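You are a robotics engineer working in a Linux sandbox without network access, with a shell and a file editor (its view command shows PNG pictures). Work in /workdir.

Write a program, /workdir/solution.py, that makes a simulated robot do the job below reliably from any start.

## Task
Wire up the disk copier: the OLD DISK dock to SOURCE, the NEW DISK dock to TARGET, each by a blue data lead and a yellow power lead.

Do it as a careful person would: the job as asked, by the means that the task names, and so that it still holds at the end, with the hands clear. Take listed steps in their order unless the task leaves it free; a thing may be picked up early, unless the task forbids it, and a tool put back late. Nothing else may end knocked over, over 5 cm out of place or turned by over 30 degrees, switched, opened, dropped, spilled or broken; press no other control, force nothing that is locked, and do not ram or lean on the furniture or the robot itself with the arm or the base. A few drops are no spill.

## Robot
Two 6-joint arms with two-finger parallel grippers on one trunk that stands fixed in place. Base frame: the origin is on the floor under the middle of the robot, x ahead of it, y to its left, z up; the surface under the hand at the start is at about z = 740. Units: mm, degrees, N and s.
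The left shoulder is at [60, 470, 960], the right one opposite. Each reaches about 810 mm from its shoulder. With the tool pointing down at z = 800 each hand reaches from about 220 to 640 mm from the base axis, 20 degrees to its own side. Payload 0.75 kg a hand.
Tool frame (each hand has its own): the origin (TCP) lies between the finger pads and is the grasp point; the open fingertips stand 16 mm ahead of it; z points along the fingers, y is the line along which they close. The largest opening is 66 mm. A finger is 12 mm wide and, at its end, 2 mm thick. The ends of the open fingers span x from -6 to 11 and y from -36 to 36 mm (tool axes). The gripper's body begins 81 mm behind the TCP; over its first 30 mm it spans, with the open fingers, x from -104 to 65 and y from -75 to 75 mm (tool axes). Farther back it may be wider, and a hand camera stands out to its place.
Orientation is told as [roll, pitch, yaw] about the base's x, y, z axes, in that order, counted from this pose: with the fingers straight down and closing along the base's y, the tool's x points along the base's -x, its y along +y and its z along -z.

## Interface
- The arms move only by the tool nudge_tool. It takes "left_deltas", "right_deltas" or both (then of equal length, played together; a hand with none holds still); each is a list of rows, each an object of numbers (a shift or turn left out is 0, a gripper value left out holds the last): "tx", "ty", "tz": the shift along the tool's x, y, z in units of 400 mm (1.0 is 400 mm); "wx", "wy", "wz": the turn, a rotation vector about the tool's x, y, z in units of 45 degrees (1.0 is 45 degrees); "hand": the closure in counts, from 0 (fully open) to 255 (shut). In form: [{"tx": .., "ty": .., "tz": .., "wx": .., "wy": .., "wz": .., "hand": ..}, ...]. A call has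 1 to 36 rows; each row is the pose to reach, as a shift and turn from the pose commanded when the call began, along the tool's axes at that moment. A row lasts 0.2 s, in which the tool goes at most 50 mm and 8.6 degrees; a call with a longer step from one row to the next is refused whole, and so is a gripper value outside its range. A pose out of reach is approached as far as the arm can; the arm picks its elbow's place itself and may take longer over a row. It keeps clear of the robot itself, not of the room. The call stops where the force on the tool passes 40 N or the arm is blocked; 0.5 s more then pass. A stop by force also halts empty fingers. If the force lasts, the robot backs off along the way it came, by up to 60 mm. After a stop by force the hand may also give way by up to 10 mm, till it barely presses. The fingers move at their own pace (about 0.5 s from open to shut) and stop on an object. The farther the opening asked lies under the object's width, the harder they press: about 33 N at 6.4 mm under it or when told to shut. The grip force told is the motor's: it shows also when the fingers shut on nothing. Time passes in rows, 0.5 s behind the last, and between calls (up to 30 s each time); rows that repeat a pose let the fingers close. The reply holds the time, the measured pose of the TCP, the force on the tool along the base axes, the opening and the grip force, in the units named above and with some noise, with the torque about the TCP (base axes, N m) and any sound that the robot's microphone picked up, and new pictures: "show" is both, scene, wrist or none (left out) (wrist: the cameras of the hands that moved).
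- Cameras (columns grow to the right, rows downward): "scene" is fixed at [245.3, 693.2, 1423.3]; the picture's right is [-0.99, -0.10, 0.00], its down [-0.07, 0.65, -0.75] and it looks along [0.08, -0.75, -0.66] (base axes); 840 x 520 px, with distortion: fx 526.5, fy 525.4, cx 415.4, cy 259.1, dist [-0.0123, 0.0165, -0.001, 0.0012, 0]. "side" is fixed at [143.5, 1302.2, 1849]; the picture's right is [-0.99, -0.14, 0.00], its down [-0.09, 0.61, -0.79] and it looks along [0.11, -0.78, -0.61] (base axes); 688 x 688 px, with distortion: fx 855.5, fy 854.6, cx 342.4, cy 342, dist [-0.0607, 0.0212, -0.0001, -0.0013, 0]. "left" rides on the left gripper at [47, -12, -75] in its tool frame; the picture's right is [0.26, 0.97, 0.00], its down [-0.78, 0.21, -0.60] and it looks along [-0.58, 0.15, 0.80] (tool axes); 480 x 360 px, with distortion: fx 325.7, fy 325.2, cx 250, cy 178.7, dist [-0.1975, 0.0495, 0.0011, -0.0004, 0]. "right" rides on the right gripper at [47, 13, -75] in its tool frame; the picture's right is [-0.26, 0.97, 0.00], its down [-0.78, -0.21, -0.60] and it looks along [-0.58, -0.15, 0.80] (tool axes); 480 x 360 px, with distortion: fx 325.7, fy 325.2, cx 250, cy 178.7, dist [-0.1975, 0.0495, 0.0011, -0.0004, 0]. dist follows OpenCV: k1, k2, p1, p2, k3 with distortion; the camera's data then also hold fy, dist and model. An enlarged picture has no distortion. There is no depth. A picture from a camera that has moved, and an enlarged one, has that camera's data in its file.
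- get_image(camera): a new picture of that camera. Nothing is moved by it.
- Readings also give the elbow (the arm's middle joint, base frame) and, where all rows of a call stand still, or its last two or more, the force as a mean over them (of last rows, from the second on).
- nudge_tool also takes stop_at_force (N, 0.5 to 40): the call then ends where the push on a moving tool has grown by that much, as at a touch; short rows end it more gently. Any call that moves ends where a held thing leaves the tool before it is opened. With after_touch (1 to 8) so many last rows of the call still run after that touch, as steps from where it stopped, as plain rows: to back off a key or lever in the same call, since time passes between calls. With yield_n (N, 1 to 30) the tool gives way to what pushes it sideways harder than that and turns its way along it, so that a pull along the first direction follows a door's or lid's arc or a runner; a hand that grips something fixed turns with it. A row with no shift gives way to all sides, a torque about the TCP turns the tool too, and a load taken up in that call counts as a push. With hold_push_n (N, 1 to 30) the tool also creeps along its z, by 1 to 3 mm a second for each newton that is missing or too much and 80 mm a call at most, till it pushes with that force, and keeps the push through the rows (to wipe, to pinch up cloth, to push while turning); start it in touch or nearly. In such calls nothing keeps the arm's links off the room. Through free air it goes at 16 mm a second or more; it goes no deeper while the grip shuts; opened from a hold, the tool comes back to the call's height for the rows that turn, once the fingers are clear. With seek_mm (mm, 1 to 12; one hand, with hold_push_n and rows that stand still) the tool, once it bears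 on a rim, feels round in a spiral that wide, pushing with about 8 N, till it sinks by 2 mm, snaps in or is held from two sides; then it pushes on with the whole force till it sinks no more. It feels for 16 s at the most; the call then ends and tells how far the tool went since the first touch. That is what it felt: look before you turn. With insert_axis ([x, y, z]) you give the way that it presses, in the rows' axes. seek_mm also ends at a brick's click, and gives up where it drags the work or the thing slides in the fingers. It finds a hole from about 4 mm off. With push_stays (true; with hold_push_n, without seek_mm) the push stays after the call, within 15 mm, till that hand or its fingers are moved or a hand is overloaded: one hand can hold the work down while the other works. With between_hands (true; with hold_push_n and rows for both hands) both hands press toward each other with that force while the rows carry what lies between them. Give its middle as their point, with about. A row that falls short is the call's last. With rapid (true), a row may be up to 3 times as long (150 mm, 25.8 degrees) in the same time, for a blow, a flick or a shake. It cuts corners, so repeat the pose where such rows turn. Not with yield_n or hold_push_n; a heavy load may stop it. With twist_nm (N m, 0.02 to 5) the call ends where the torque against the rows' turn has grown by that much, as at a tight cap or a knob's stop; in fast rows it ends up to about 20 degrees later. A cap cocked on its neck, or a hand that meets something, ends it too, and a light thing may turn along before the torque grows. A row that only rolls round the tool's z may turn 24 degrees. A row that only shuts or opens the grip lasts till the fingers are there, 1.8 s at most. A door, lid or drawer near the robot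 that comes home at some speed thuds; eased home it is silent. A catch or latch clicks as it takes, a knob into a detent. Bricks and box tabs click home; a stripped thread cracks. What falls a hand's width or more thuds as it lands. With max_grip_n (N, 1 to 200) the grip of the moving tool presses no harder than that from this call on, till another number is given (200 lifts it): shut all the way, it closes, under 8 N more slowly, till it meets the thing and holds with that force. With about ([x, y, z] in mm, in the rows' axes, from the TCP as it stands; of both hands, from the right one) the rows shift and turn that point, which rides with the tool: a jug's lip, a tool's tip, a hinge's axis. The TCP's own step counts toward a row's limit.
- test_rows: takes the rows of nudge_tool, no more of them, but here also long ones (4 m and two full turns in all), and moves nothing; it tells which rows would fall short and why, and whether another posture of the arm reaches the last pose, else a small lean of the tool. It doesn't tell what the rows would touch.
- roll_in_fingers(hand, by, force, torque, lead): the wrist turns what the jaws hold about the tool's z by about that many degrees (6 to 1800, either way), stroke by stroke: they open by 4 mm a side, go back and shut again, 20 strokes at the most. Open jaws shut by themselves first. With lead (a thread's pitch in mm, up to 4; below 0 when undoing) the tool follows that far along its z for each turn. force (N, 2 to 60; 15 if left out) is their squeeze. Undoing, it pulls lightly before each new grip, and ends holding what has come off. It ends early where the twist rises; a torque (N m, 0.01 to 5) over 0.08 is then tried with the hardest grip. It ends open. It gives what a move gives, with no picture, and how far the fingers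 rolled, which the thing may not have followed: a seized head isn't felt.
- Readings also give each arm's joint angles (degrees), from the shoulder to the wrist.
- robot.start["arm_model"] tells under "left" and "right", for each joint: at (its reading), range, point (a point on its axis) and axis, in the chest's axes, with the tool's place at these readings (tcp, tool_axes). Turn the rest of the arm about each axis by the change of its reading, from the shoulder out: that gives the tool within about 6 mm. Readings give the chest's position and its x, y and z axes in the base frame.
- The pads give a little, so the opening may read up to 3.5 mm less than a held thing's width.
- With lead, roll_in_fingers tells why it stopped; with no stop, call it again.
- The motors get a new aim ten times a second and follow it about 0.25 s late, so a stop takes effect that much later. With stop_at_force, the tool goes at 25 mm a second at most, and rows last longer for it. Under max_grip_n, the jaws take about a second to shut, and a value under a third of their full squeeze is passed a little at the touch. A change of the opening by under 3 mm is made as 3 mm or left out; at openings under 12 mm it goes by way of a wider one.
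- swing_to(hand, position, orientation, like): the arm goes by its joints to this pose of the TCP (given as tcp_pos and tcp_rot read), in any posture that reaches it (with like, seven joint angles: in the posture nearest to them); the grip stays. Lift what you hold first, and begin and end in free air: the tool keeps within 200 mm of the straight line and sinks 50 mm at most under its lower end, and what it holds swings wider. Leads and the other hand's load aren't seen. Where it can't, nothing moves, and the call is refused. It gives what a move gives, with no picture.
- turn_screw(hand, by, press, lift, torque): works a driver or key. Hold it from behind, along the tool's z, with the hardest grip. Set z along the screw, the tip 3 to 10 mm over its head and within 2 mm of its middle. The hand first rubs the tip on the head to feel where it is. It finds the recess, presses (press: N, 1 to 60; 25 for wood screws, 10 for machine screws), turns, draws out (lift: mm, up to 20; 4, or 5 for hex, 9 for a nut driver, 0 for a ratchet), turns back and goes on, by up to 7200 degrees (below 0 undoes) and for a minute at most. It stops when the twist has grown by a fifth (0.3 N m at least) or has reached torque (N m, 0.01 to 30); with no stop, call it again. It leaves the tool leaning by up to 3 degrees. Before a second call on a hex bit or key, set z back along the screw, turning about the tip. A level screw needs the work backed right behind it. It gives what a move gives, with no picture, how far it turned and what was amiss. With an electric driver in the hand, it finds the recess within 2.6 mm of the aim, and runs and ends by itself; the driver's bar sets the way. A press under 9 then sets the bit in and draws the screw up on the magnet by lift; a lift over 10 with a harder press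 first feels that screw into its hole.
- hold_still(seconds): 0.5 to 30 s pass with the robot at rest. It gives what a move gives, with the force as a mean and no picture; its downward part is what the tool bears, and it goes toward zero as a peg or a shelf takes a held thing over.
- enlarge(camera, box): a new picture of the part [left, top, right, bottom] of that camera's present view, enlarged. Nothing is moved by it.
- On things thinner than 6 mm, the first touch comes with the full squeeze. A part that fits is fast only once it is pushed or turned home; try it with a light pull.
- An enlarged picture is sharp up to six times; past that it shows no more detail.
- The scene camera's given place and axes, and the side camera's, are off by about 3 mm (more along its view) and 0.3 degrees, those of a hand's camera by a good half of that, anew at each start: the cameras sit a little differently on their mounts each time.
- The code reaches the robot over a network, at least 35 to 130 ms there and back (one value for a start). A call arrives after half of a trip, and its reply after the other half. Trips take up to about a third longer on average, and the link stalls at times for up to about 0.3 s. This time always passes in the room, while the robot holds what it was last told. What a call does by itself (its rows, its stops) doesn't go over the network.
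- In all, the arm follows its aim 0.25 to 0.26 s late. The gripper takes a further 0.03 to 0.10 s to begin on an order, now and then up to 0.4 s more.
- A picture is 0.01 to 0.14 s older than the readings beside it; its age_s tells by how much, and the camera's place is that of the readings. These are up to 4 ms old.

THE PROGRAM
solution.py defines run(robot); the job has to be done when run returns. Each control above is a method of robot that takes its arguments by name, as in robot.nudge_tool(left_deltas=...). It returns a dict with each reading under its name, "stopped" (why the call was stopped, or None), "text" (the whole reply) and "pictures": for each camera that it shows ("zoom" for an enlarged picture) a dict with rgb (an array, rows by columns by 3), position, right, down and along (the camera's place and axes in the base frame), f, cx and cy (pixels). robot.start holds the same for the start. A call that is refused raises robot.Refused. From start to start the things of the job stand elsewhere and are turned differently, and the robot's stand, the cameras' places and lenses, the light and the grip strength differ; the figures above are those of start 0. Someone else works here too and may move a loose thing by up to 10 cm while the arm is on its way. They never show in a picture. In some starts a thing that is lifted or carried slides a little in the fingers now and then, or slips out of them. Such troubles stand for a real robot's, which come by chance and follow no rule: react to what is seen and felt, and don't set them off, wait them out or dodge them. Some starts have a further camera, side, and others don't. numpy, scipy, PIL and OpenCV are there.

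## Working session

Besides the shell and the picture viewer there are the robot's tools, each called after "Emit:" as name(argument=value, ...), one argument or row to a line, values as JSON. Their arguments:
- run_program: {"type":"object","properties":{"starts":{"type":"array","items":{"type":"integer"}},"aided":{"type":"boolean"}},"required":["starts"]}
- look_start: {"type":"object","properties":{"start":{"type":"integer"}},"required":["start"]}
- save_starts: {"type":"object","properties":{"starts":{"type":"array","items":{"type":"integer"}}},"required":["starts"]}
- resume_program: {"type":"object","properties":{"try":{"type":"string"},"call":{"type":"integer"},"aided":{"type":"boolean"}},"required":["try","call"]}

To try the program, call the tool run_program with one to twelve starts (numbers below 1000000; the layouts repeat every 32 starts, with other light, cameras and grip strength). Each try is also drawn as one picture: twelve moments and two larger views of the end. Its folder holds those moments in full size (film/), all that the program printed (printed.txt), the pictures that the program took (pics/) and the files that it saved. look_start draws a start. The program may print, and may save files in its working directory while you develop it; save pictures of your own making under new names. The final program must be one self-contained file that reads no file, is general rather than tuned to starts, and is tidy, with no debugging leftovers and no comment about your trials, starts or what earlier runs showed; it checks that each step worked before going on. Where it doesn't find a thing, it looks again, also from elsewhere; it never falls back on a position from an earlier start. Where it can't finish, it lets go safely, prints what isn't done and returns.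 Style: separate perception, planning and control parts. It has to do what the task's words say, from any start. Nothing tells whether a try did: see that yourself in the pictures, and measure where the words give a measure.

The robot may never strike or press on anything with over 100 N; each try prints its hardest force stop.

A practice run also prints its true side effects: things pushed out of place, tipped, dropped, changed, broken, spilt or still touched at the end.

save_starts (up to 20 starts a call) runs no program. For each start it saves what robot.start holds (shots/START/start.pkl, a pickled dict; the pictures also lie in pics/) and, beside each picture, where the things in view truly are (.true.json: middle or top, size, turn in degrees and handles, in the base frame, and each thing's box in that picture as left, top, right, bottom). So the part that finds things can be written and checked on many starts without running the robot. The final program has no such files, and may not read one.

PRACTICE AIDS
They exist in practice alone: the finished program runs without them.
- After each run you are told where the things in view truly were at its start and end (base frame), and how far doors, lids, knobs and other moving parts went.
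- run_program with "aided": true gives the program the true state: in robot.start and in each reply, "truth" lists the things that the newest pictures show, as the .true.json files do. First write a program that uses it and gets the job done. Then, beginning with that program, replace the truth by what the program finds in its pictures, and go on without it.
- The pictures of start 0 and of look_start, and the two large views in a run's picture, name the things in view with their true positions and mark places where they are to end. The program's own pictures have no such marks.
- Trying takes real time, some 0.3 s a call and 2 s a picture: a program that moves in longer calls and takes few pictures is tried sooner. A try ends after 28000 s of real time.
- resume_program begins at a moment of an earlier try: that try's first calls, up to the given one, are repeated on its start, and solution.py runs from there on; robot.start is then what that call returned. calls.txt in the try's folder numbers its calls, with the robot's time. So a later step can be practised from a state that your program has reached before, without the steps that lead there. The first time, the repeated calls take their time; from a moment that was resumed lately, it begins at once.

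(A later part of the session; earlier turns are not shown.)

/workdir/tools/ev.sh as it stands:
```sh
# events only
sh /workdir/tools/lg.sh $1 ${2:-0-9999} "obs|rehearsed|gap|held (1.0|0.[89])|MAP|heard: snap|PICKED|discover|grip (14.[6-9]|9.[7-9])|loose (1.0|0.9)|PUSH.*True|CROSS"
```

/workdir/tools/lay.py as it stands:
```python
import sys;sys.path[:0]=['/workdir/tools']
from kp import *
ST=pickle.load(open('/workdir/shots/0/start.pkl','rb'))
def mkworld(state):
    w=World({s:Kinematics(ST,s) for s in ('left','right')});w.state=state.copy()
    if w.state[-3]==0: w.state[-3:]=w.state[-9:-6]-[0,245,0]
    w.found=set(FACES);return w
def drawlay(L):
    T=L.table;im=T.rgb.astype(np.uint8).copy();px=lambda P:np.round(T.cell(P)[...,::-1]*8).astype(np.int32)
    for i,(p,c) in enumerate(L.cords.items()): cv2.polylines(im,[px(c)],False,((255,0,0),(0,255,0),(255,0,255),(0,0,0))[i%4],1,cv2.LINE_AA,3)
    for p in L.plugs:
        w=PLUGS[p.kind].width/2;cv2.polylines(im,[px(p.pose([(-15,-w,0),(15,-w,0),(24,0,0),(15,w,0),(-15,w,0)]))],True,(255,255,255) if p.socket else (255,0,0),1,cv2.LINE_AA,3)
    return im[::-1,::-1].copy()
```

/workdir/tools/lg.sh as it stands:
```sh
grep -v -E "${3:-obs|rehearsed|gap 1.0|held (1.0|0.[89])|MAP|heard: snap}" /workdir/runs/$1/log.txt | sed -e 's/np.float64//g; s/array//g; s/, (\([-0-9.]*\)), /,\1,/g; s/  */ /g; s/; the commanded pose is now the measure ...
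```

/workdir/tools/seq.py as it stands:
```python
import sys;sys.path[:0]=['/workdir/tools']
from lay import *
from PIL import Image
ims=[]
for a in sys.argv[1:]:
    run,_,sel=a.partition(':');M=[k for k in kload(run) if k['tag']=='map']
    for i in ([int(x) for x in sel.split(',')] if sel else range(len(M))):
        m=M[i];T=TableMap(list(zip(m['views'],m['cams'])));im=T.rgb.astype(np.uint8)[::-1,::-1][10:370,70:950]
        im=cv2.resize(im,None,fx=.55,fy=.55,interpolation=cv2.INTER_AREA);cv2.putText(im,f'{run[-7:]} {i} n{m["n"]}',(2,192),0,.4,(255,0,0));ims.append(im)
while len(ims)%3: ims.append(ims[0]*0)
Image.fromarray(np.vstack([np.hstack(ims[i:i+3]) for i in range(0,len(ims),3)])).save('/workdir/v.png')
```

Emit:
run_program(
  starts=[32,36,37,38,39,43,47,49,50,51],
)

```text
start 32: the program ran to its end; ended at 594 s after 473 calls; force stops 0; side effects: none; picture: runs/022_start32/film.png
truly, at the start (base frame, mm): blue data lead middle [314.0, -1.0, 744.0]; blue data plug middle [433.0, 28.0, 745.0], turned -108.0 degrees; blue data plug middle [395.0, -88.0, 745.0], turned -103.0 degrees; blue data lead middle [310.0, -107.0, 743.0]; blue data plug middle [405.0, -36.0, 745.0], turned -92.0 degrees; blue data plug middle [422.0, -165.0, 745.0], turned -87.0 degrees; yellow power lead middle [345.0, 232.0, 743.0]; yellow power plug middle [414.0, 332.0, 745.0], turned -64.0 degrees; yellow power plug middle [466.0, 224.0, 745.0], turned -64.0 degrees; yellow power lead middle [248.0, -289.0, 742.0]; yellow power plug middle [331.0, -200.0, 745.0], turned -73.0 degrees; yellow power plug middle [366.0, -315.0, 745.0], turned -73.0 degrees
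truly, at the end (base frame, mm): blue data lead middle [407.0, 139.0, 778.0]; blue data plug middle [494.0, 260.0, 793.0], turned -90.0 degrees; blue data plug middle [494.0, 18.0, 792.0], turned -91.0 degrees; blue data lead middle [408.0, -159.0, 773.0]; blue data plug middle [494.0, -39.0, 792.0], turned -89.0 degrees; blue data plug middle [494.0, -280.0, 792.0], turned -91.0 degrees; yellow power lead middle [395.0, 140.0, 768.0]; yellow power plug middle [495.0, 210.0, 792.0], turned -90.0 degrees; yellow power plug middle [495.0, 70.0, 792.0], turned -90.0 degrees; yellow power lead middle [394.0, -160.0, 770.0]; yellow power plug middle [495.0, -90.0, 792.0], turned -90.0 degrees; yellow power plug middle [495.0, -230.0, 792.0], turned -90.0 degrees; vented base cover middle [210.0, 525.0, 747.0], turned -90.0 degrees; blue screw stand middle [370.0, 560.0, 745.0], turned -90.0 degrees; electric cross screwdriver middle [429.0, 750.0, 899.0], turned -90.0 degrees; way bar (green end pushed in: it drives in; red: o middle [424.0, 750.0, 848.0], slid to 5.0 (shut -5.0, open 5.0)
truly, parts that move: way bar (green end pushed in: it drives in; red: o slides from -5 (shut) to 5 (open) mm: 5 at the start, 5 to 5 on the way, 5 at the end
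All four leads are plugged in.
pS pO dm dS dO dT dN pT pN real 612 s

start 36: the program ran to its end; ended at 1355 s after 965 calls; force stops 0; side effects: none; picture: runs/022_start36/film.png
truly, at the start (base frame, mm): blue data lead middle [342.0, -59.0, 743.0]; blue data plug middle [421.0, 33.0, 745.0], turned -70.0 degrees; blue data plug middle [461.0, -79.0, 745.0], turned -70.0 degrees; blue data lead middle [317.0, 91.0, 745.0]; blue data plug middle [433.0, 90.0, 745.0], turned -124.0 degrees; blue data plug middle [379.0, -18.0, 745.0], turned -120.0 degrees; yellow power lead middle [336.0, 160.0, 743.0]; yellow power plug middle [399.0, 263.0, 745.0], turned -61.0 degrees; yellow power plug middle [458.0, 158.0, 745.0], turned -61.0 degrees; yellow power lead middle [283.0, -175.0, 743.0]; yellow power plug middle [375.0, -96.0, 746.0], turned -79.0 degrees; yellow power plug middle [397.0, -214.0, 745.0], turned -79.0 degrees
truly, at the end (base frame, mm): blue data lead middle [400.0, -65.0, 766.0]; blue data plug middle [494.0, -37.0, 793.0], turned -93.0 degrees; blue data plug middle [473.0, -83.0, 765.0], turned -31.0 degrees; blue data lead middle [407.0, 138.0, 774.0]; blue data plug middle [494.0, 259.0, 792.0], turned -88.0 degrees; blue data plug middle [494.0, 19.0, 792.0], turned -91.0 degrees; yellow power lead middle [396.0, 139.0, 767.0]; yellow power plug middle [495.0, 210.0, 793.0], turned -90.0 degrees; yellow power plug middle [495.0, 70.0, 792.0], turned -90.0 degrees; yellow power lead middle [396.0, -163.0, 764.0]; yellow power plug middle [494.0, -89.0, 792.0], turned -93.0 degrees; yellow power plug middle [495.0, -230.0, 792.0], turned -90.0 degrees; vented base cover middle [210.0, 525.0, 747.0],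 turned -90.0 degrees; blue screw stand middle [370.0, 560.0, 745.0], turned -90.0 degrees; electric cross screwdriver middle [429.0, 750.0, 899.0], turned -90.0 degrees; tool block middle [430.0, 750.0, 775.0], turned -90.0 degrees
truly, parts that move: way bar (green end pushed in: it drives in; red: o slides from -5 (shut) to 5 (open) mm: 5 at the start, 5 to 5 on the way, 5 at the end
Trying again: the plug sits askew in the fingers
Trying again: the plug lies out of the fingers' reach
Trying again: the plug lies out of the fingers' reach
Trying again: the plug lies out of the fingers' reach
Trying again: the plug lies out of the fingers' reach
Trying again: the plug lies out of the fingers' reach
Trying again: the plug lies out of the fingers' reach
Trying again: the plug lies out of the fingers' reach
Trying again: the plug lies out of the fingers' reach
Trying again: the plug isn't where it was
Not done: data lead between TARGET and NEW DISK
dS dO pS pO pN pT pT dT real 1349 s

start 37: the program ran to its end; ended at 638 s after 509 calls; force stops 0; side effects: none; picture: runs/022_start37/film.png
truly, at the start (base frame, mm): blue data lead middle [300.0, 68.0, 743.0]; blue data plug middle [390.0, 149.0, 745.0], turned -78.0 degrees; blue data plug middle [416.0, 32.0, 745.0], turned -78.0 degrees; blue data lead middle [321.0, -98.0, 743.0]; blue data plug middle [406.0, -12.0, 745.0], turned -74.0 degrees; blue data plug middle [438.0, -128.0, 745.0], turned -74.0 degrees; yellow power lead middle [310.0, 242.0, 743.0]; yellow power plug middle [408.0, 313.0, 745.0], turned -84.0 degrees; yellow power plug middle [421.0, 194.0, 745.0], turned -84.0 degrees; yellow power lead middle [343.0, -239.0, 743.0]; yellow power plug middle [452.0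, -186.0, 745.0], turned -94.0 degrees; yellow power plug middle [445.0, -305.0, 745.0], turned -94.0 degrees
truly, at the end (base frame, mm): blue data lead middle [409.0, 135.0, 774.0]; blue data plug middle [494.0, 260.0, 792.0], turned -90.0 degrees; blue data plug middle [494.0, 18.0, 792.0], turned -91.0 degrees; blue data lead middle [408.0, -159.0, 773.0]; blue data plug middle [494.0, -39.0, 792.0], turned -89.0 degrees; blue data plug middle [494.0, -280.0, 792.0], turned -90.0 degrees; yellow power lead middle [395.0, 144.0, 766.0]; yellow power plug middle [494.0, 210.0, 792.0], turned -90.0 degrees; yellow power plug middle [494.0, 70.0, 792.0], turned -91.0 degrees; yellow power lead middle [395.0, -160.0, 767.0]; yellow power plug middle [495.0, -90.0, 792.0], turned -90.0 degrees; yellow power plug middle [495.0, -230.0, 792.0], turned -90.0 degrees; vented base cover middle [210.0, 525.0, 747.0], turned -90.0 degrees; blue screw stand middle [370.0, 560.0, 745.0], turned -90.0 degrees; electric cross screwdriver middle [429.0, 750.0, 899.0], turned -90.0 degrees; way bar (green end pushed in: it drives in; red: o middle [424.0, 750.0, 848.0], slid to 5.0 (shut -5.0, open 5.0)
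truly, parts that move: way bar (green end pushed in: it drives in; red: o slides from -5 (shut) to 5 (open) mm: 5 at the start, 5 to 5 on the way, 5 at the end; electric cross screwdriver shaft turns from 0 (shut) to 360 (open) degrees: 0 at the start, 0 to 0 on the way, 0 at the end
Trying again: held like this, the plug can't go in
All four leads are plugged in.
pS pO dO dS x dO pT pN dT dN real 691 s

start 38: the program ran to its end; ended at 549 s after 452 calls; force stops 0; side effects: none; picture: runs/022_start38/film.png
truly, at the start (base frame, mm): blue data lead middle [321.0, 103.0, 743.0]; blue data plug middle [441.0, 123.0, 745.0], turned -109.0 degrees; blue data plug middle [397.0, 11.0, 745.0], turned -111.0 degrees; blue data lead middle [346.0, -96.0, 743.0]; blue data plug middle [451.0, -36.0, 745.0], turned -90.0 degrees; blue data plug middle [451.0, -156.0, 745.0], turned -90.0 degrees; yellow power lead middle [335.0, 153.0, 744.0]; yellow power plug middle [449.0, 188.0, 745.0], turned -102.0 degrees; yellow power plug middle [426.0, 71.0, 745.0], turned -104.0 degrees; yellow power lead middle [291.0, -269.0, 743.0]; yellow power plug middle [382.0, -189.0, 745.0], turned -78.0 degrees; yellow power plug middle [406.0, -306.0, 745.0], turned -78.0 degrees
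truly, at the end (base frame, mm): blue data lead middle [408.0, 140.0, 773.0]; blue data plug middle [494.0, 260.0, 792.0], turned -90.0 degrees; blue data plug middle [494.0, 19.0, 792.0], turned -92.0 degrees; blue data lead middle [408.0, -159.0, 774.0]; blue data plug middle [494.0, -38.0, 792.0], turned -89.0 degrees; blue data plug middle [494.0, -280.0, 793.0], turned -90.0 degrees; yellow power lead middle [396.0, 140.0, 766.0]; yellow power plug middle [495.0, 210.0, 792.0], turned -90.0 degrees; yellow power plug middle [495.0, 70.0, 792.0], turned -90.0 degrees; yellow power lead middle [395.0, -161.0, 767.0]; yellow power plug middle [495.0, -90.0, 792.0], turned -90.0 degrees; yellow power plug middle [495.0, -230.0, 792.0], turned -90.0 degrees; cover screw middle [370.0, 515.0, 752.0], turned -90.0 degrees; cover screw middle [370.0, 545.0, 752.0], turned -90.0 degrees; vented base cover middle [210.0, 525.0, 747.0], turned -90.0 degrees; cover screw middle [370.0, 575.0, 752.0], turned -90.0 degrees
All four leads are plugged in.
pS pO dS dO pT pN dT dN real 568 s

start 39: the program ran to its end; ended at 556 s after 454 calls; force stops 0; side effects: none; picture: runs/022_start39/film.png
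truly, at the start (base frame, mm): blue data lead middle [335.0, 169.0, 743.0]; blue data plug middle [435.0, 218.0, 745.0], turned -89.0 degrees; blue data plug middle [437.0, 98.0, 745.0], turned -89.0 degrees; blue data lead middle [314.0, 5.0, 744.0]; blue data plug middle [426.0, 50.0, 745.0], turned -98.0 degrees; blue data plug middle [410.0, -69.0, 745.0], turned -97.0 degrees; yellow power lead middle [265.0, 294.0, 743.0]; yellow power plug middle [379.0, 332.0, 745.0], turned -102.0 degrees; yellow power plug middle [356.0, 214.0, 746.0], turned -102.0 degrees; yellow power lead middle [366.0, -91.0, 743.0]; yellow power plug middle [481.0, -52.0, 745.0], turned -101.0 degrees; yellow power plug middle [458.0, -169.0, 745.0], turned -101.0 degrees
truly, at the end (base frame, mm): blue data lead middle [411.0, 246.0, 774.0]; blue data plug middle [494.0, 360.0, 792.0], turned -90.0 degrees; blue data plug middle [494.0, 118.0, 792.0], turned -91.0 degrees; blue data lead middle [428.0, -58.0, 792.0]; blue data plug middle [494.0, 61.0, 792.0], turned -88.0 degrees; blue data plug middle [494.0, -180.0, 793.0], turned -91.0 degrees; yellow power lead middle [396.0, 240.0, 766.0]; yellow power plug middle [495.0, 310.0, 792.0], turned -90.0 degrees; yellow power plug middle [495.0, 170.0, 792.0], turned -90.0 degrees; yellow power lead middle [396.0, -60.0, 766.0]; yellow power plug middle [495.0, 10.0, 792.0], turned -90.0 degrees; yellow power plug middle [495.0, -130.0, 793.0], turned -90.0 degrees; vented base cover middle [210.0, 625.0, 747.0], turned -90.0 degrees
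All four leads are plugged in.
pS pO dS dO dT dN pT pN real 600 s

start 43: the program ran to its end; ended at 678 s after 531 calls; force stops 1, the hardest at 40 N; side effects: none; picture: runs/022_start43/film.png
truly, at the start (base frame, mm): blue data lead middle [295.0, 120.0, 743.0]; blue data plug middle [414.0, 138.0, 745.0], turned -111.0 degrees; blue data plug middle [371.0, 26.0, 745.0], turned -111.0 degrees; blue data lead middle [307.0, -83.0, 743.0]; blue data plug middle [409.0, -20.0, 745.0], turned -88.0 degrees; blue data plug middle [413.0, -140.0, 745.0], turned -88.0 degrees; yellow power lead middle [354.0, 198.0, 743.0]; yellow power plug middle [417.0, 261.0, 745.0], turned -56.0 degrees; yellow power plug middle [484.0, 161.0, 745.0], turned -56.0 degrees; yellow power lead middle [296.0, -271.0, 743.0]; yellow power plug middle [397.0, -204.0, 745.0], turned -87.0 degrees; yellow power plug middle [404.0, -324.0, 745.0], turned -87.0 degrees
truly, at the end (base frame, mm): blue data lead middle [407.0, 139.0, 775.0]; blue data plug middle [494.0, 260.0, 792.0], turned -89.0 degrees; blue data plug middle [494.0, 18.0, 792.0], turned -91.0 degrees; blue data lead middle [408.0, -159.0, 775.0]; blue data plug middle [494.0, -38.0, 792.0], turned -89.0 degrees; blue data plug middle [494.0, -280.0, 793.0], turned -90.0 degrees; yellow power lead middle [409.0, 170.0, 772.0]; yellow power plug middle [495.0, 210.0, 792.0], turned -90.0 degrees; yellow power plug middle [494.0, 69.0, 792.0], turned -88.0 degrees; yellow power lead middle [395.0, -161.0, 768.0]; yellow power plug middle [495.0, -90.0, 792.0], turned -90.0 degrees; yellow power plug middle [494.0, -230.0, 792.0], turned -90.0 degrees; vented base cover middle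 [210.0, 525.0, 747.0], turned -90.0 degrees; blue screw stand middle [370.0, 560.0, 745.0], turned -90.0 degrees; electric cross screwdriver middle [429.0, 750.0, 899.0], turned -90.0 degrees
truly, parts that move: way bar (green end pushed in: it drives in; red: o slides from -5 (shut) to 5 (open) mm: 5 at the start, 5 to 5 on the way, 5 at the end
Trying again: stopped in row 6 (left hand): the force on the tool passed its limit at 40 N (the readings are from after the stop); the commanded pose is now the measured one
All four leads are plugged in.
pS pO pT pN dT dN dS x x dO real 720 s

start 47: the program ran to its end; ended at 678 s after 524 calls; force stops 0; side effects: none; picture: runs/022_start47/film.png
truly, at the start (base frame, mm): blue data lead middle [357.0, 88.0, 743.0]; blue data plug middle [463.0, 146.0, 745.0], turned -91.0 degrees; blue data plug middle [461.0, 26.0, 745.0], turned -91.0 degrees; blue data lead middle [326.0, -143.0, 743.0]; blue data plug middle [405.0, -51.0, 745.0], turned -70.0 degrees; blue data plug middle [445.0, -164.0, 745.0], turned -70.0 degrees; yellow power lead middle [265.0, 193.0, 742.0]; yellow power plug middle [328.0, 297.0, 745.0], turned -61.0 degrees; yellow power plug middle [386.0, 191.0, 745.0], turned -61.0 degrees; yellow power lead middle [374.0, -348.0, 743.0]; yellow power plug middle [424.0, -238.0, 745.0], turned -54.0 degrees; yellow power plug middle [494.0, -336.0, 745.0], turned -54.0 degrees
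truly, at the end (base frame, mm): blue data lead middle [405.0, 137.0, 780.0]; blue data plug middle [494.0, 259.0, 792.0], turned -88.0 degrees; blue data plug middle [494.0, 18.0, 793.0], turned -91.0 degrees; blue data lead middle [408.0, -159.0, 773.0]; blue data plug middle [494.0, -38.0, 793.0], turned -90.0 degrees; blue data plug middle [494.0, -280.0, 792.0], turned -91.0 degrees; yellow power lead middle [405.0, 125.0, 768.0]; yellow power plug middle [495.0, 210.0, 792.0], turned -90.0 degrees; yellow power plug middle [494.0, 70.0, 791.0], turned -90.0 degrees; yellow power lead middle [395.0, -160.0, 767.0]; yellow power plug middle [495.0, -90.0, 792.0], turned -90.0 degrees; yellow power plug middle [495.0, -230.0, 792.0], turned -90.0 degrees; cover screw middle [370.0, 515.0, 752.0], turned -90.0 degrees; cover screw middle [370.0, 545.0, 752.0], turned -90.0 degrees; vented base cover middle [210.0, 525.0, 747.0], turned -90.0 degrees; cover screw middle [370.0, 575.0, 752.0], turned -90.0 degrees
Trying again: something is in the fingers' way
All four leads are plugged in.
pS pO dO pT pm pN dN dT dm dS real 736 s

start 49: the program ran to its end; ended at 719 s after 572 calls; force stops 0; side effects: none; picture: runs/022_start49/film.png
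truly, at the start (base frame, mm): blue data lead middle [341.0, 119.0, 743.0]; blue data plug middle [462.0, 128.0, 745.0], turned -115.0 degrees; blue data plug middle [409.0, 21.0, 745.0], turned -116.0 degrees; blue data lead middle [286.0, -11.0, 743.0]; blue data plug middle [373.0, 74.0, 745.0], turned -77.0 degrees; blue data plug middle [402.0, -45.0, 745.0], turned -76.0 degrees; yellow power lead middle [308.0, 249.0, 743.0]; yellow power plug middle [414.0, 301.0, 745.0], turned -89.0 degrees; yellow power plug middle [412.0, 189.0, 745.0], turned -95.0 degrees; yellow power lead middle [275.0, -231.0, 743.0]; yellow power plug middle [393.0, -207.0, 745.0], turned -108.0 degrees; yellow power plug middle [356.0, -321.0, 745.0], turned -108.0 degrees
truly, at the end (base frame, mm): blue data lead middle [409.0, 139.0, 774.0]; blue data plug middle [494.0, 260.0, 793.0], turned -90.0 degrees; blue data plug middle [494.0, 18.0, 792.0], turned -91.0 degrees; blue data lead middle [407.0, -160.0, 776.0]; blue data plug middle [494.0, -39.0, 792.0], turned -87.0 degrees; blue data plug middle [494.0, -280.0, 792.0], turned -90.0 degrees; yellow power lead middle [395.0, 140.0, 767.0]; yellow power plug middle [495.0, 210.0, 792.0], turned -90.0 degrees; yellow power plug middle [495.0, 70.0, 792.0], turned -90.0 degrees; yellow power lead middle [395.0, -160.0, 767.0]; yellow power plug middle [495.0, -90.0, 792.0], turned -90.0 degrees; yellow power plug middle [494.0, -230.0, 792.0], turned -90.0 degrees; vented base cover middle [210.0, 525.0, 747.0], turned -90.0 degrees; blue screw stand middle [370.0, 560.0, 745.0], turned -90.0 degrees; tool block middle [430.0, 750.0, 775.0], turned -90.0 degrees
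Trying again: stopped in row 6 (right hand): the held thing left the tool; the commanded pose is now the measured one
Trying again: stopped in row 6 (left hand): the held thing left the tool; the commanded pose is now the measured one
All four leads are plugged in.
pT pN dm pS pO dS dO dT x x dN real 723 s

start 50: the program ran to its end; ended at 564 s after 449 calls; force stops 0; side effects: none; picture: runs/022_start50/film.png
truly, at the start (base frame, mm): blue data lead middle [321.0, 117.0, 743.0]; blue data plug middle [441.0, 120.0, 745.0], turned -115.0 degrees; blue data plug middle [385.0, 15.0, 745.0], turned -118.0 degrees; blue data lead middle [322.0, -137.0, 743.0]; blue data plug middle [406.0, -50.0, 745.0], turned -74.0 degrees; blue data plug middle [439.0, -165.0, 745.0], turned -74.0 degrees; yellow power lead middle [295.0, 229.0, 744.0]; yellow power plug middle [388.0, 308.0, 745.0], turned -74.0 degrees; yellow power plug middle [409.0, 198.0, 745.0], turned -79.0 degrees; yellow power lead middle [267.0, -207.0, 744.0]; yellow power plug middle [341.0, -111.0, 746.0], turned -67.0 degrees; yellow power plug middle [387.0, -222.0, 745.0], turned -67.0 degrees
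truly, at the end (base frame, mm): blue data lead middle [409.0, 139.0, 774.0]; blue data plug middle [494.0, 260.0, 793.0], turned -90.0 degrees; blue data plug middle [494.0, 18.0, 792.0], turned -91.0 degrees; blue data lead middle [408.0, -160.0, 774.0]; blue data plug middle [494.0, -39.0, 792.0], turned -88.0 degrees; blue data plug middle [494.0, -280.0, 793.0], turned -90.0 degrees; yellow power lead middle [395.0, 140.0, 766.0]; yellow power plug middle [495.0, 210.0, 792.0], turned -89.0 degrees; yellow power plug middle [495.0, 70.0, 792.0], turned -90.0 degrees; yellow power lead middle [395.0, -161.0, 767.0]; yellow power plug middle [495.0, -90.0, 792.0], turned -90.0 degrees; yellow power plug middle [495.0, -230.0, 792.0], turned -90.0 degrees; vented base cover middle [210.0, 525.0, 747.0], turned -90.0 degrees; blue screw stand middle [370.0, 560.0, 745.0], turned -90.0 degrees; electric cross screwdriver middle [429.0, 750.0, 899.0], turned -90.0 degrees; way bar (green end pushed in: it drives in; red: o middle [424.0, 750.0, 848.0], slid to 5.0 (shut -5.0, open 5.0)
truly, parts that move: way bar (green end pushed in: it drives in; red: o slides from -5 (shut) to 5 (open) mm: 5 at the start, 5 to 5 on the way, 5 at the end
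All four leads are plugged in.
pS pO dS dO pT pN dT dN real 595 s

start 51: the program ran to its end; ended at 708 s after 540 calls; force stops 0; side effects: none; picture: runs/022_start51/film.png
truly, at the start (base frame, mm): blue data lead middle [302.0, 107.0, 743.0]; blue data plug middle [422.0, 115.0, 745.0], turned -118.0 degrees; blue data plug middle [371.0, 7.0, 745.0], turned -116.0 degrees; blue data lead middle [339.0, -158.0, 744.0]; blue data plug middle [391.0, -49.0, 745.0], turned -55.0 degrees; blue data plug middle [460.0, -147.0, 745.0], turned -55.0 degrees; yellow power lead middle [325.0, 79.0, 745.0]; yellow power plug middle [401.0, 173.0, 746.0], turned -71.0 degrees; yellow power plug middle [445.0, 58.0, 745.0], turned -68.0 degrees; yellow power lead middle [308.0, -201.0, 743.0]; yellow power plug middle [382.0, -105.0, 745.0], turned -64.0 degrees; yellow power plug middle [428.0, -215.0, 745.0], turned -67.0 degrees
truly, at the end (base frame, mm): blue data lead middle [408.0, 138.0, 772.0]; blue data plug middle [493.0, 258.0, 792.0], turned -85.0 degrees; blue data plug middle [494.0, 18.0, 793.0], turned -90.0 degrees; blue data lead middle [407.0, -167.0, 775.0]; blue data plug middle [494.0, -39.0, 792.0], turned -86.0 degrees; blue data plug middle [494.0, -280.0, 792.0], turned -92.0 degrees; yellow power lead middle [397.0, 146.0, 763.0]; yellow power plug middle [495.0, 210.0, 792.0], turned -90.0 degrees; yellow power plug middle [495.0, 70.0, 792.0], turned -91.0 degrees; yellow power lead middle [394.0, -160.0, 770.0]; yellow power plug middle [495.0, -90.0, 792.0], turned -90.0 degrees; yellow power plug middle [495.0, -230.0, 792.0], turned -90.0 degrees; cover screw middle [370.0, 515.0, 752.0], turned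 -90.0 degrees; cover screw middle [370.0, 545.0, 752.0], turned -90.0 degrees; vented base cover middle [210.0, 525.0, 747.0], turned -90.0 degrees; cover screw middle [370.0, 575.0, 752.0], turned -90.0 degrees
Trying again: the fingers didn't shut on the plug
All four leads are plugged in.
pO pS dO x dm dS dT dN pN pT real 771 s
```

```bash
cd /workdir; cp -r src bak/src022; sh tools/ev.sh 022_start36; python3 tools/seq.py 022_start36:0,1,2,3,4,5,6,7,8,9,10,11,12,13,14
```

```text
50 STEP (3.44, 'data', ([381., -18., 745.]), 0, 'left', 'SOURCE', None, ([ 2.9, 0. , 14.2]),26.0,34.0)
92 STEP (0.0, 'data', ([432., 94., 745.]), 0, 'left', 'OLD DISK', None, ([ 2.9, 0. , 14.2]),26.0,34.0)
138 STEP (1.5, 'power', ([456., 162., 746.]), 0, 'left', 'SOURCE', None, ([ 2.7, 0. , 13.8]),26.0,29.0)
183 STEP (0.74, 'power', ([398., 266., 746.]), 0, 'left', 'OLD DISK', None, ([ 2.8, 0. , 14.1]),31.0,18.0)
230 STEP (3.88, 'power', ([ 396., -212., 746.]), 0, 'right', 'NEW DISK', None, ([ 2.7, 0. , 13.8]),26.0,29.0)
239 STEP (3.08, 'power', ([ 398., -211., 746.]), 0, 'right', 'NEW DISK', None, ([ 2.7, 0. , 13.8]),26.0,29.0)
285 STEP (1.11, 'power', ([377., -96., 746.]), 0, 'right', 'TARGET', None, ([ 2.7, 0. , 13.8]),26.0,29.0)
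293 grip 10.6 33.1 [-1.9 -2.7 3.7]
295 SAY Trying again: the plug sits askew in the fingers
313 STEP (1.16, 'power', ([373., -65., 746.]), 0, 'right', 'TARGET', None, ([ 0.5, 0. , 14.9]),26.0,29.0)
357 STEP None
366 STEP (3.2, 'data', ([424., 33., 745.]), 0, 'right', 'TARGET', None, ([-1.7, 0. , 17.4]),31.0,34.0)
375 STEP None
383 STEP (3.34, 'data', ([424., 35., 745.]), 0, 'right', 'TARGET', None, ([-4.2, 0. , 18.9]),31.0,34.0)
393 held 0.75 [-4.57 -0.25 20.41] [ 0.1 31.3 -0.1]
399 held 0.78 [-4.54 -0.22 20.39] [ 0. 31.3 -0.2]
404 held 0.78 [-4.56 -0.23 20.41] [ 0.1 31.3 -0.2]
426 STEP None
435 STEP None
443 STEP (3.21, 'data', ([494., -89., 745.]), 0, 'right', 'NEW DISK', (([ 401., -176., 745.]), 70), ([ 1.1, 0. , 16.2]),0.0,23.0)
452 STEP (3.28, 'data', ([496., -82., 745.]), 0, 'right', 'NEW DISK', (([ 401., -156., 745.]), 0), ([-7.1, 0. , 21.9]),0.0,34.0)
456 loose 0.45 None None
460 SEARCH 0.71 [-10.49 1.36 18.2 ] [-62.41 51.72 48.31]
465 SAY Trying again: the plug lies out of the fingers' reach
478 STEP None
487 STEP None
495 STEP (6.31, 'data', ([494., -88., 745.]), 0, 'right', 'NEW DISK', (([ 401., -276., 745.]), -35), ([-8.9, 0. , 18.1]),0.0,23.0)
504 STEP None
513 STEP (8.8, 'data', ([492., -89., 745.]), 0, 'right', 'NEW DISK', (([ 401., -176., 745.]), 70), ([ 1.1, 0. , 16.2]),0.0,34.0)
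518 loose 0.37 None None
522 SEARCH 1.0 [-9.88 8.06 19.37] [ 59.62 81.13 -49.64]
523 SAY Trying again: the plug lies out of the fingers' reach
536 STEP None
545 STEP None
553 STEP (5.89, 'data', ([493., -88., 745.]), 0, 'right', 'NEW DISK', (([ 401., -276., 745.]), -35), ([-8.9, 0. , 18.1]),0.0,23.0)
562 STEP None
571 STEP (8.8, 'data', ([491., -90., 745.]), 0, 'right', 'NEW DISK', (([ 401., -176., 745.]), 70), ([ 1.1, 0. , 16.2]),0.0,34.0)
576 loose 0.35 None None
580 SEARCH 1.0 [-9.34 8.86 19.31] [ 58.68 81.47 -51.41]
581 SAY Trying again: the plug lies out of the fingers' reach
594 STEP None
603 STEP None
611 STEP (5.47, 'data', ([492., -88., 745.]), 0, 'right', 'NEW DISK', (([ 401., -276., 745.]), -35), ([-8.9, 0. , 18.1]),0.0,23.0)
620 STEP None
629 STEP (8.8, 'data', ([490., -90., 745.]), 0, 'right', 'NEW DISK', (([ 401., -176., 745.]), 70), ([ 1.1, 0. , 16.2]),0.0,34.0)
634 loose 0.36 None None
638 SEARCH 1.0 [-8.63 8.88 19.49] [ 58.39 81.47 -52.26]
639 SAY Trying again: the plug lies out of the fingers' reach
652 STEP None
661 STEP None
669 STEP (5.36, 'data', ([492., -88., 745.]), 0, 'right', 'NEW DISK', (([ 376., -156., 745.]), 70), ([-7.1, 0. , 21.9]),0.0,23.0)
678 STEP None
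687 STEP None
687 UNDO None
695 STEP None
695 UNDO None
704 STEP None
704 UNDO None
712 STEP None
712 UNDO None
721 STEP None
721 UNDO None
729 STEP (5.88, 'data', ([493., -88., 745.]), 0, 'right', 'NEW DISK', (([ 376., -156., 745.]), 70), ([-7.1, 0. , 21.9]),0.0,23.0)
734 loose 0.39 None None
738 SEARCH 0.86 [-11.32 7.08 19.77] [ 66.94 76.1 -59.46]
739 SAY Trying again: the plug lies out of the fingers' reach
752 STEP None
761 STEP None
769 STEP (5.89, 'data', ([493., -88., 745.]), 0, 'right', 'NEW DISK', (([ 376., -276., 745.]), -35), ([-8.9, 0. , 18.1]),0.0,23.0)
778 STEP None
787 STEP (8.8, 'data', ([491., -88., 745.]), 0, 'right', 'NEW DISK', (([ 401., -176., 745.]), 70), ([ 1.1, 0. , 16.2]),0.0,34.0)
792 loose 0.29 None None
796 SEARCH 0.82 [-8.85 7.3 19.65] [ 63.23 77.99 -53.53]
797 SAY Trying again: the plug lies out of the fingers' reach
810 STEP None
819 STEP None
827 STEP (8.8, 'data', ([493., -87., 745.]), 0, 'right', 'NEW DISK', (([ 401., -176., 745.]), 70), ([ 1.1, 0. , 16.2]),0.0,34.0)
836 STEP None
845 STEP (8.8, 'data', ([491., -89., 745.]), 0, 'right', 'NEW DISK', (([ 401., -176., 745.]), 70), ([ 1.1, 0. , 16.2]),0.0,34.0)
850 loose 0.22 None None
854 SEARCH 0.92 [-8.22 7.88 19.18] [ 62.88 78.44 -54.24]
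855 SAY Trying again: the plug lies out of the fingers' reach
868 STEP None
877 STEP None
885 STEP (6.0, 'data', ([493., -88., 745.]), 0, 'right', 'NEW DISK', (([ 376., -156., 745.]), 70), ([-7.1, 0. , 21.9]),0.0,23.0)
894 STEP (4.21, 'data', ([494., -80., 745.]), 0, 'right', 'NEW DISK', (([ 401., -156., 745.]), 0), ([-7.1, 0. , 21.9]),0.0,34.0)
898 loose 0.44 None None
902 SEARCH 0.91 [-11.61 -0.35 19.32] [-52.38 72.02 54.9 ]
903 SAY Trying again: the plug lies out of the fingers' reach
916 STEP None
925 STEP None
933 STEP (5.39, 'data', ([492., -88., 745.]), 0, 'right', 'NEW DISK', (([ 376., -156., 745.]), 70), ([-7.1, 0. , 21.9]),0.0,23.0)
942 STEP (6.77, 'data', ([496., -80., 745.]), 0, 'right', 'NEW DISK', (([ 401., -276., 745.]), -35), ([ 0.5, 0. , 14.7]),0.0,28.0)
946 loose 0.4 None None
950 SEARCH 0.41 None None
951 SAY Trying again: the plug isn't where it was
964 STEP None
965 SAY Not done: data lead between TARGET and NEW DISK
```

View /workdir/v.png

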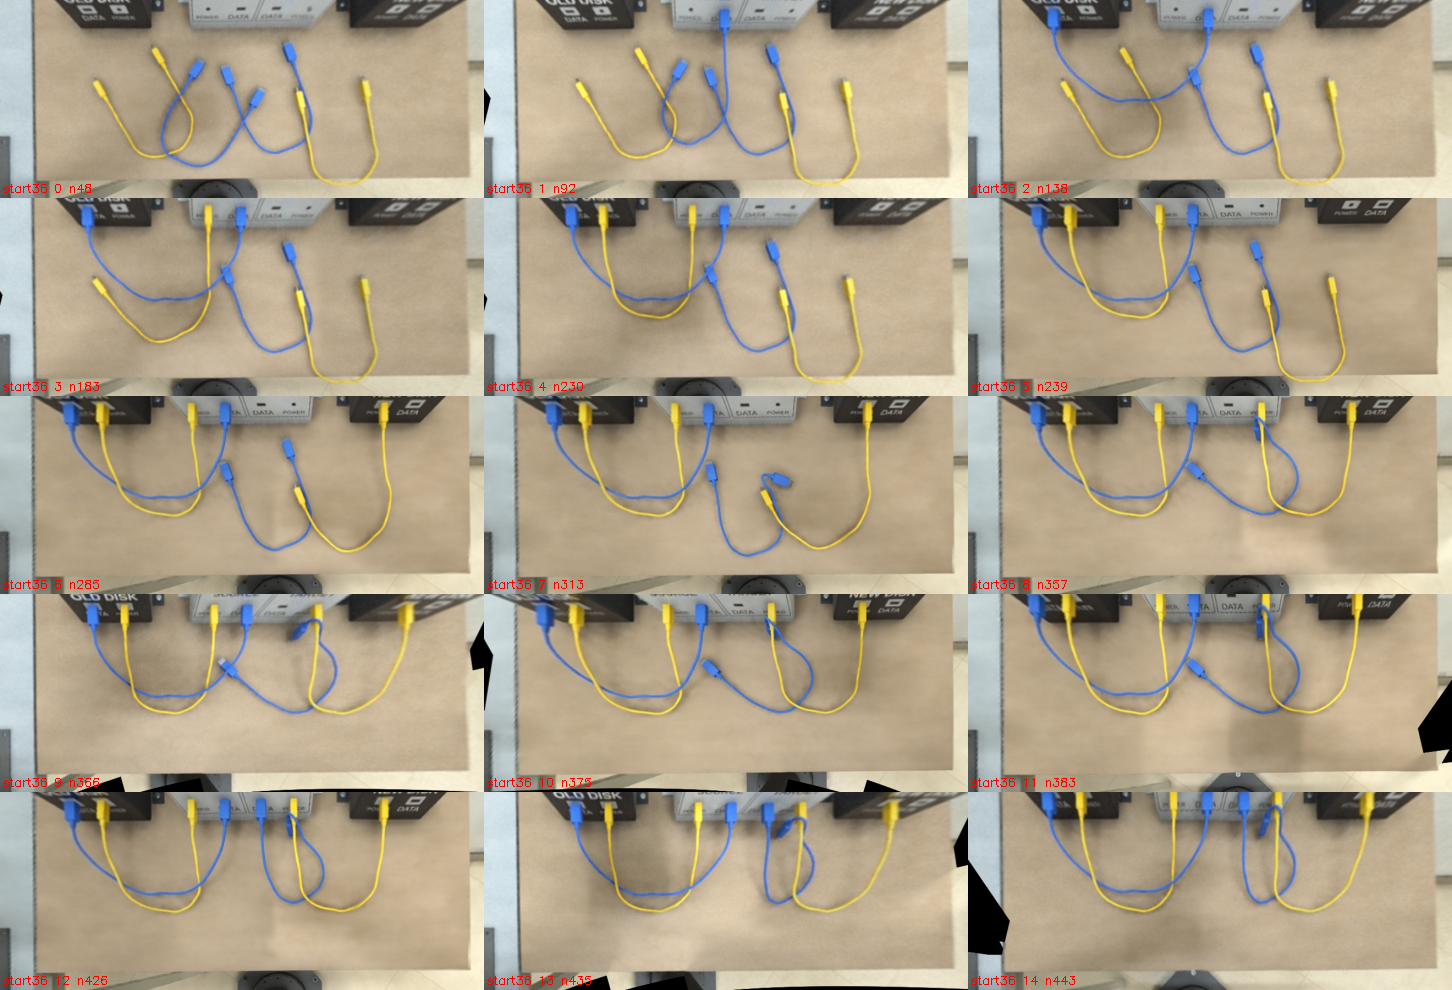

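```bash
cd /workdir && for s in 37 43 47 49 51; do echo == $s; sh tools/ev.sh 022_start$s | grep -v -E "STEP.*None, \(\[ 2\.[79], 0\. , 1[34]\.[28]\]\),26.0,(29|34)" ; done; python3 tools/near.py 022_start36:289,295,317,323,325,329,334,456
```

```text
== 37
156 SAY Trying again: held like this, the plug can't go in
198 PUSH left SOURCE data False [[0.7, -3.3, -1.2], (4,0.8,9)] end [ 0.81 -3.5 -1.33] [-9.4 4.1 0.9]
227 STEP (0.5, 'data', ([438., 261., 745.]), 0, 'left', 'OLD DISK', None, ([ 2.9, 0. , 14.2]),26.0,23.0)
235 SEARCH 0.85 [-0.84 -2.22 2.35] [ 2.32 11.4 3.96]
427 STEP (0.45, 'data', ([ 439., -125., 745.]), 0, 'right', 'NEW DISK', None, ([ 3. , 0. , 14.5]),31.0,23.0)
509 SAY All four leads are plugged in.
== 43
48 STEP (1.74, 'power', ([485., 159., 746.]), 0, 'left', 'SOURCE', None, ([ 2.9, 0. , 14.4]),36.0,29.0)
336 STEP None
372 PUSH left SOURCE data False [[1.1, -3.3, -0.5], (4,1.2,6)] end [ 1.17 -3.38 -0.69] [-5.5 -1.2 1.6]
381 PUSH left SOURCE data False [[1.2, 2.5, -0.1], (4,1.3,11), (9,1.3,14)] end [ 1.28 1.95 -0.31] [-14.1 6.2 2.3]
406 grip 15.0 32.7 [-7.5 8.8 3. ]
424 STEP (1.36, 'data', ([417., 127., 745.]), 0, 'left', 'OLD DISK', None, ([ 3. , 0. , 14.5]),31.0,34.0)
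432 grip 15.2 33.5 [ 1.2 -2.1 0.7]
433 ! ['stopped in row 6 (left hand): the force on the tool passed its limit at 40 N (the readings are from after the stop)']
433 SAY Trying again: stopped in row 6 (left hand): the force on the tool passed its limit at 40 N (the readings are from after the stop)
446 STEP (1.24, 'data', ([417., 115., 745.]), 0, 'left', 'OLD DISK', None, ([-4.2, 0. , 18.9]),31.0,28.0)
531 SAY All four leads are plugged in.
== 47
182 STEP (1.57, 'data', ([462., 29., 745.]), 0, 'left', 'SOURCE', None, ([-1.7, 0. , 17.4]),31.0,23.0)
189 SAY Trying again: something is in the fingers' way
202 STEP (2.76, 'power', ([ 419., -240., 746.]), 0, 'right', 'TARGET', None, ([ 0.3, 0. , 13.7]),16.0,29.0)
211 STEP (1.88, 'power', ([ 420., -237., 746.]), 0, 'right', 'TARGET', None, ([ 0.3, 0. , 13.7]),16.0,29.0)
256 STEP (1.41, 'power', ([ 493., -327., 746.]), 0, 'right', 'NEW DISK', (([ 425., -230., 746.]), 0), ([-10.6, 0. , 23.8]),35.0,29.0)
265 grip 9.6 33.2 [ 0.8 -0.6 0.2]
411 STEP (7.56, 'data', ([471., 24., 745.]), 0, 'left', 'SOURCE', None, ([ 3. , 0. , 14.5]),31.0,34.0)
420 STEP (7.23, 'data', ([470., 24., 745.]), 0, 'left', 'SOURCE', (([426., 18., 745.]), 0), ([-10.3, 0. , 24.2]),35.0,23.0)
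524 SAY All four leads are plugged in.
== 49
156 STEP (2.28, 'data', ([406., -39., 745.]), 0, 'right', 'NEW DISK', (([ 427., -173., 745.]), 0), ([ 0.5, 0. , 14.7]),20.0,34.0)
188 ! ['stopped in row 6 (right hand): the held thing left the tool']
188 SAY Trying again: stopped in row 6 (right hand): the held thing left the tool
316 ! ['heard: thud', 'stopped in row 6 (left hand): the held thing left the tool']
316 SAY Trying again: stopped in row 6 (left hand): the held thing left the tool
452 PUSH right TARGET data False [[1.1, 2.7, -0.9], (4,1.0,7)] end [ 1.04 2.99 -0.95] [-6.6 -0.6 2.8]
460 PUSH right TARGET data False [[1.1, 1.3, 0.5], (4,1.2,14)] end [1.17 1.48 0.38] [-13.6 -10.9 4.1]
572 SAY All four leads are plugged in.
== 51
69 held 0.79 [ 4.33 0.1 13.36] [ 0. 26. -0.3]
159 PUSH left OLD DISK data False [[1.1, -1.5, -1.1], (4,1.1,8)] end [ 1.07 -1.38 -1.07] [-8.3 0.8 0.2]
190 STEP (1.09, 'data', ([421., 69., 745.]), 0, 'left', 'SOURCE', None, ([-4.2, 0. , 18.9]),31.0,34.0)
194 loose 0.26 None None
198 SEARCH 0.81 [-8.45 3.9 18.5 ] [14.78 6.55 1.47]
208 grip 0.0 25.8 [-2.1 3. 2.2]
208 SAY Trying again: the fingers didn't shut on the plug
221 STEP (1.02, 'data', ([419., 69., 745.]), 0, 'left', 'SOURCE', None, ([-2. , 0. , 16.7]),26.0,34.0)
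225 loose 0.85 None None
229 SEARCH 0.82 [-3.82 2.18 10.06] [13.52 10.75 2.07]
389 STEP None
407 STEP None
459 STEP (1.33, 'power', ([ 373., -107., 746.]), 0, 'right', 'TARGET', None, ([-2.2, 0. , 16.2]),26.0,23.0)
540 SAY All four leads are plugged in.Traceback (most recent call last):
  File "/workdir/tools/near.py", line 17, in <module>
    k=K[n];v=k['view'];im=v.rgb.copy()
      ~^^^
KeyError: 334
```

```bash
cd /workdir && sh tools/lg.sh 022_start36 285-357 "obs|rehearsed"; sh tools/lg.sh 022_start43 424-470 "obs|rehearsed"; sh tools/lg.sh 022_start51 190-240 "obs"; python3 tools/near.py 022_start36:289,295,317,323,325,329 022_start43:428,450 022_start51:194,225 022_start47:186 022_start37:156
```

```text
285 MAP right {'data': ([35, 213, 215], [(20, 408), (15, 352)]), 'power': ([33, 184, 216], [(17, 408), (10, 376)])} 170 [('d', 463, -75, 20, 1.3), ('d', 420, 36, 20, 1.27), ('p', 376, -95, 25, 1.13)]
285 STEP (1.11, 'power', ([377., -96., 746.]), 0, 'right', 'TARGET', None, ([ 2.7, 0. , 13.8]),26.0,29.0)
289 loose 0.98 [ 1.76 -0.44 -0.8 ] [-0.87 -0.34 -2.53]
293 grip 10.6 33.1 [-1.9 -2.7 3.7]
294 PICKED (1.11, 'power', ([378., -96., 745.]), -1, 'right', 'TARGET', None, ([ 2.7, 0. , 13.8]),26.0,29.0)
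295 held 0.86 [ 3.16 0.45 13.99] [-0.1 26.6 -0. ]
295 SAY Trying again: the plug sits askew in the fingers
313 MAP right {'data': ([73, 219, 253], [(20, 408), (47, 352)]), 'power': ([34, 178, 215], [(20, 408), (9, 376)])} 193 [('d', 406, -90, -110, 1.3), ('d', 420, 35, 15, 1.3), ('p', 372, -65, 30, 1.09)]
313 STEP (1.16, 'power', ([373., -65., 746.]), 0, 'right', 'TARGET', None, ([ 0.5, 0. , 14.9]),26.0,29.0)
317 loose 0.97 [ 2.71 -0.83 -0.81] [ 0.83 5.83 -3.26]
321 grip 9.8 33.1 [-2.8 -2.5 0.8]
322 PICKED (1.16, 'power', ([375., -66., 745.]), 1, 'right', 'TARGET', None, ([ 0.5, 0. , 14.9]),26.0,29.0)
323 held 0.86 [ 0.88 -0.3 15. ] [ 0. 24.3 -0.1]
325 held 0.97 [ 1.41 -0.39 14.16] [-0.1 24.5 0. ]
329 held 1.0 [ 1.54 -0.26 13.89] [-0.1 24.6 -0.2]
335 held 0.98 [ 1.57 -0.27 13.9 ] [-0. 24.5 -0.2]
340 ! ['heard: snap']
341 PUSH right TARGET power True [[2.8, 0.3, -0.3], (4,4.6,6), (9,6.7,11), (14,9.1,14), (18,11.7,19), (20,11.8,26)] end [11.84 0.34 -0.77] [-26.1 -3.5 0.2]
348 gap 1.0 power -0.01
357 MAP right {'data': ([103, 220, 282], [(21, 408)]), 'power': ([34, 215, 219], [(19, 408), (9, 400)])} 502 [('d', 423, 34, 45, 1.21)]
357 STEP None
424 MAP left {'data': ([35, 149, 217], [(11, 376), (18, 412)]), 'power': ([70, 222, 247], [(14, 380), (23, 404)])} 0 [('d', 416, 126, 5, 0.95)]
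424 STEP (1.36, 'data', ([417., 127., 745.]), 0, 'left', 'OLD DISK', None, ([ 3. , 0. , 14.5]),31.0,34.0)
428 loose 1.0 [ 0.63 0.19 -0.79] [ 1.11 -0.91 -0.3 ]
432 grip 15.2 33.5 [ 1.2 -2.1 0.7]
433 ! ['stopped in row 6 (left hand): the force on the tool passed its limit at 40 N (the readings are from after the stop)']
433 SAY Trying again: stopped in row 6 (left hand): the force on the tool passed its limit at 40 N (the readings are from after the stop)
446 MAP left {'data': ([30, 182, 213], [(13, 372), (17, 412)]), 'power': ([82, 217, 260], [(16, 360), (22, 404)])} 0 [('d', 416, 114, 0, 1.12)]
446 STEP (1.24, 'data', ([417., 115., 745.]), 0, 'left', 'OLD DISK', None, ([-4.2, 0. , 18.9]),31.0,28.0)
450 loose 1.0 [ 2.84 0.69 -0.39] [-0.04 -0.1 3.72]
455 grip 14.7 32.9 [-1. 4.1 0. ]
456 PICKED (1.24, 'data', ([419., 116., 745.]), 0, 'left', 'OLD DISK', None, ([-4.2, 0. , 18.9]),31.0,28.0)
457 held 0.82 [-5.16 0.33 20.25] [ 0.1 31.1 0.7]
459 held 0.83 [-5.03 0.25 19.98] [ 0.1 31.2 0.7]
463 held 0.83 [-5.17 0.33 20.28] [ 0.2 30.7 0.6]
190 MAP left {'data': ([47, 187, 229], [(36, 384), (12, 348)]), 'power': ([87, 248, 249], [(38, 392), (18, 348)])} 0 [('d', 381, -48, 35, 1.28), ('d', 449, -145, 35, 1.28), ('d', 420, 69, -55, 1.18), 
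190 CROSS [ 268. -149. 742.] lower power [ 373. -105. 746.]
190 STEP (1.09, 'data', ([421., 69., 745.]), 0, 'left', 'SOURCE', None, ([-4.2, 0. , 18.9]),31.0,34.0)
194 loose 0.26 None None
198 SEARCH 0.81 [-8.45 3.9 18.5 ] [14.78 6.55 1.47]
203 loose 1.0 [ 2.89 -3.47 -2.27] [ 2.41 -3.08 1.32]
206 rehearsed [-0.56 0.55 -0.57] trim [ 2.11 1.72 0.76 0.27 -0.2 -0.01] q [ 54. 36. 97. -30. 24. 20.]
208 grip 0.0 25.8 [-2.1 3. 2.2]
208 SAY Trying again: the fingers didn't shut on the plug
221 MAP left {'data': ([54, 190, 236], [(36, 380), (12, 348)]), 'power': ([89, 249, 250], [(39, 392), (18, 344)])} 0 [('d', 381, -48, 35, 1.29), ('d', 449, -145, 35, 1.28), ('d', 418, 69, -55, 1.19), 
221 CROSS [ 268. -149. 742.] lower power [ 372. -105. 746.]
221 STEP (1.02, 'data', ([419., 69., 745.]), 0, 'left', 'SOURCE', None, ([-2. , 0. , 16.7]),26.0,34.0)
225 loose 0.85 None None
229 SEARCH 0.82 [-3.82 2.18 10.06] [13.52 10.75 2.07]
234 loose 0.97 [ 1.37 -1.84 -2.55] [ 0.54 -1.77 0.89]
236 rehearsed [ 0.38 0.87 -1.77] trim [ 2.49 0.34 4.31 -0.03 -0.18 0.21] q [ 53. 55. 56. -12. 70. 2.]
238 grip 14.8 33.4 [-3.7 4.6 1.1]
239 PICKED (2.29, 'data', ([416., 69., 753.]), 14, 'left', 'SOURCE', (([370., 37., 745.]), 0), ([10.7, 0. , 12. ]),5.0,28.0)
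```

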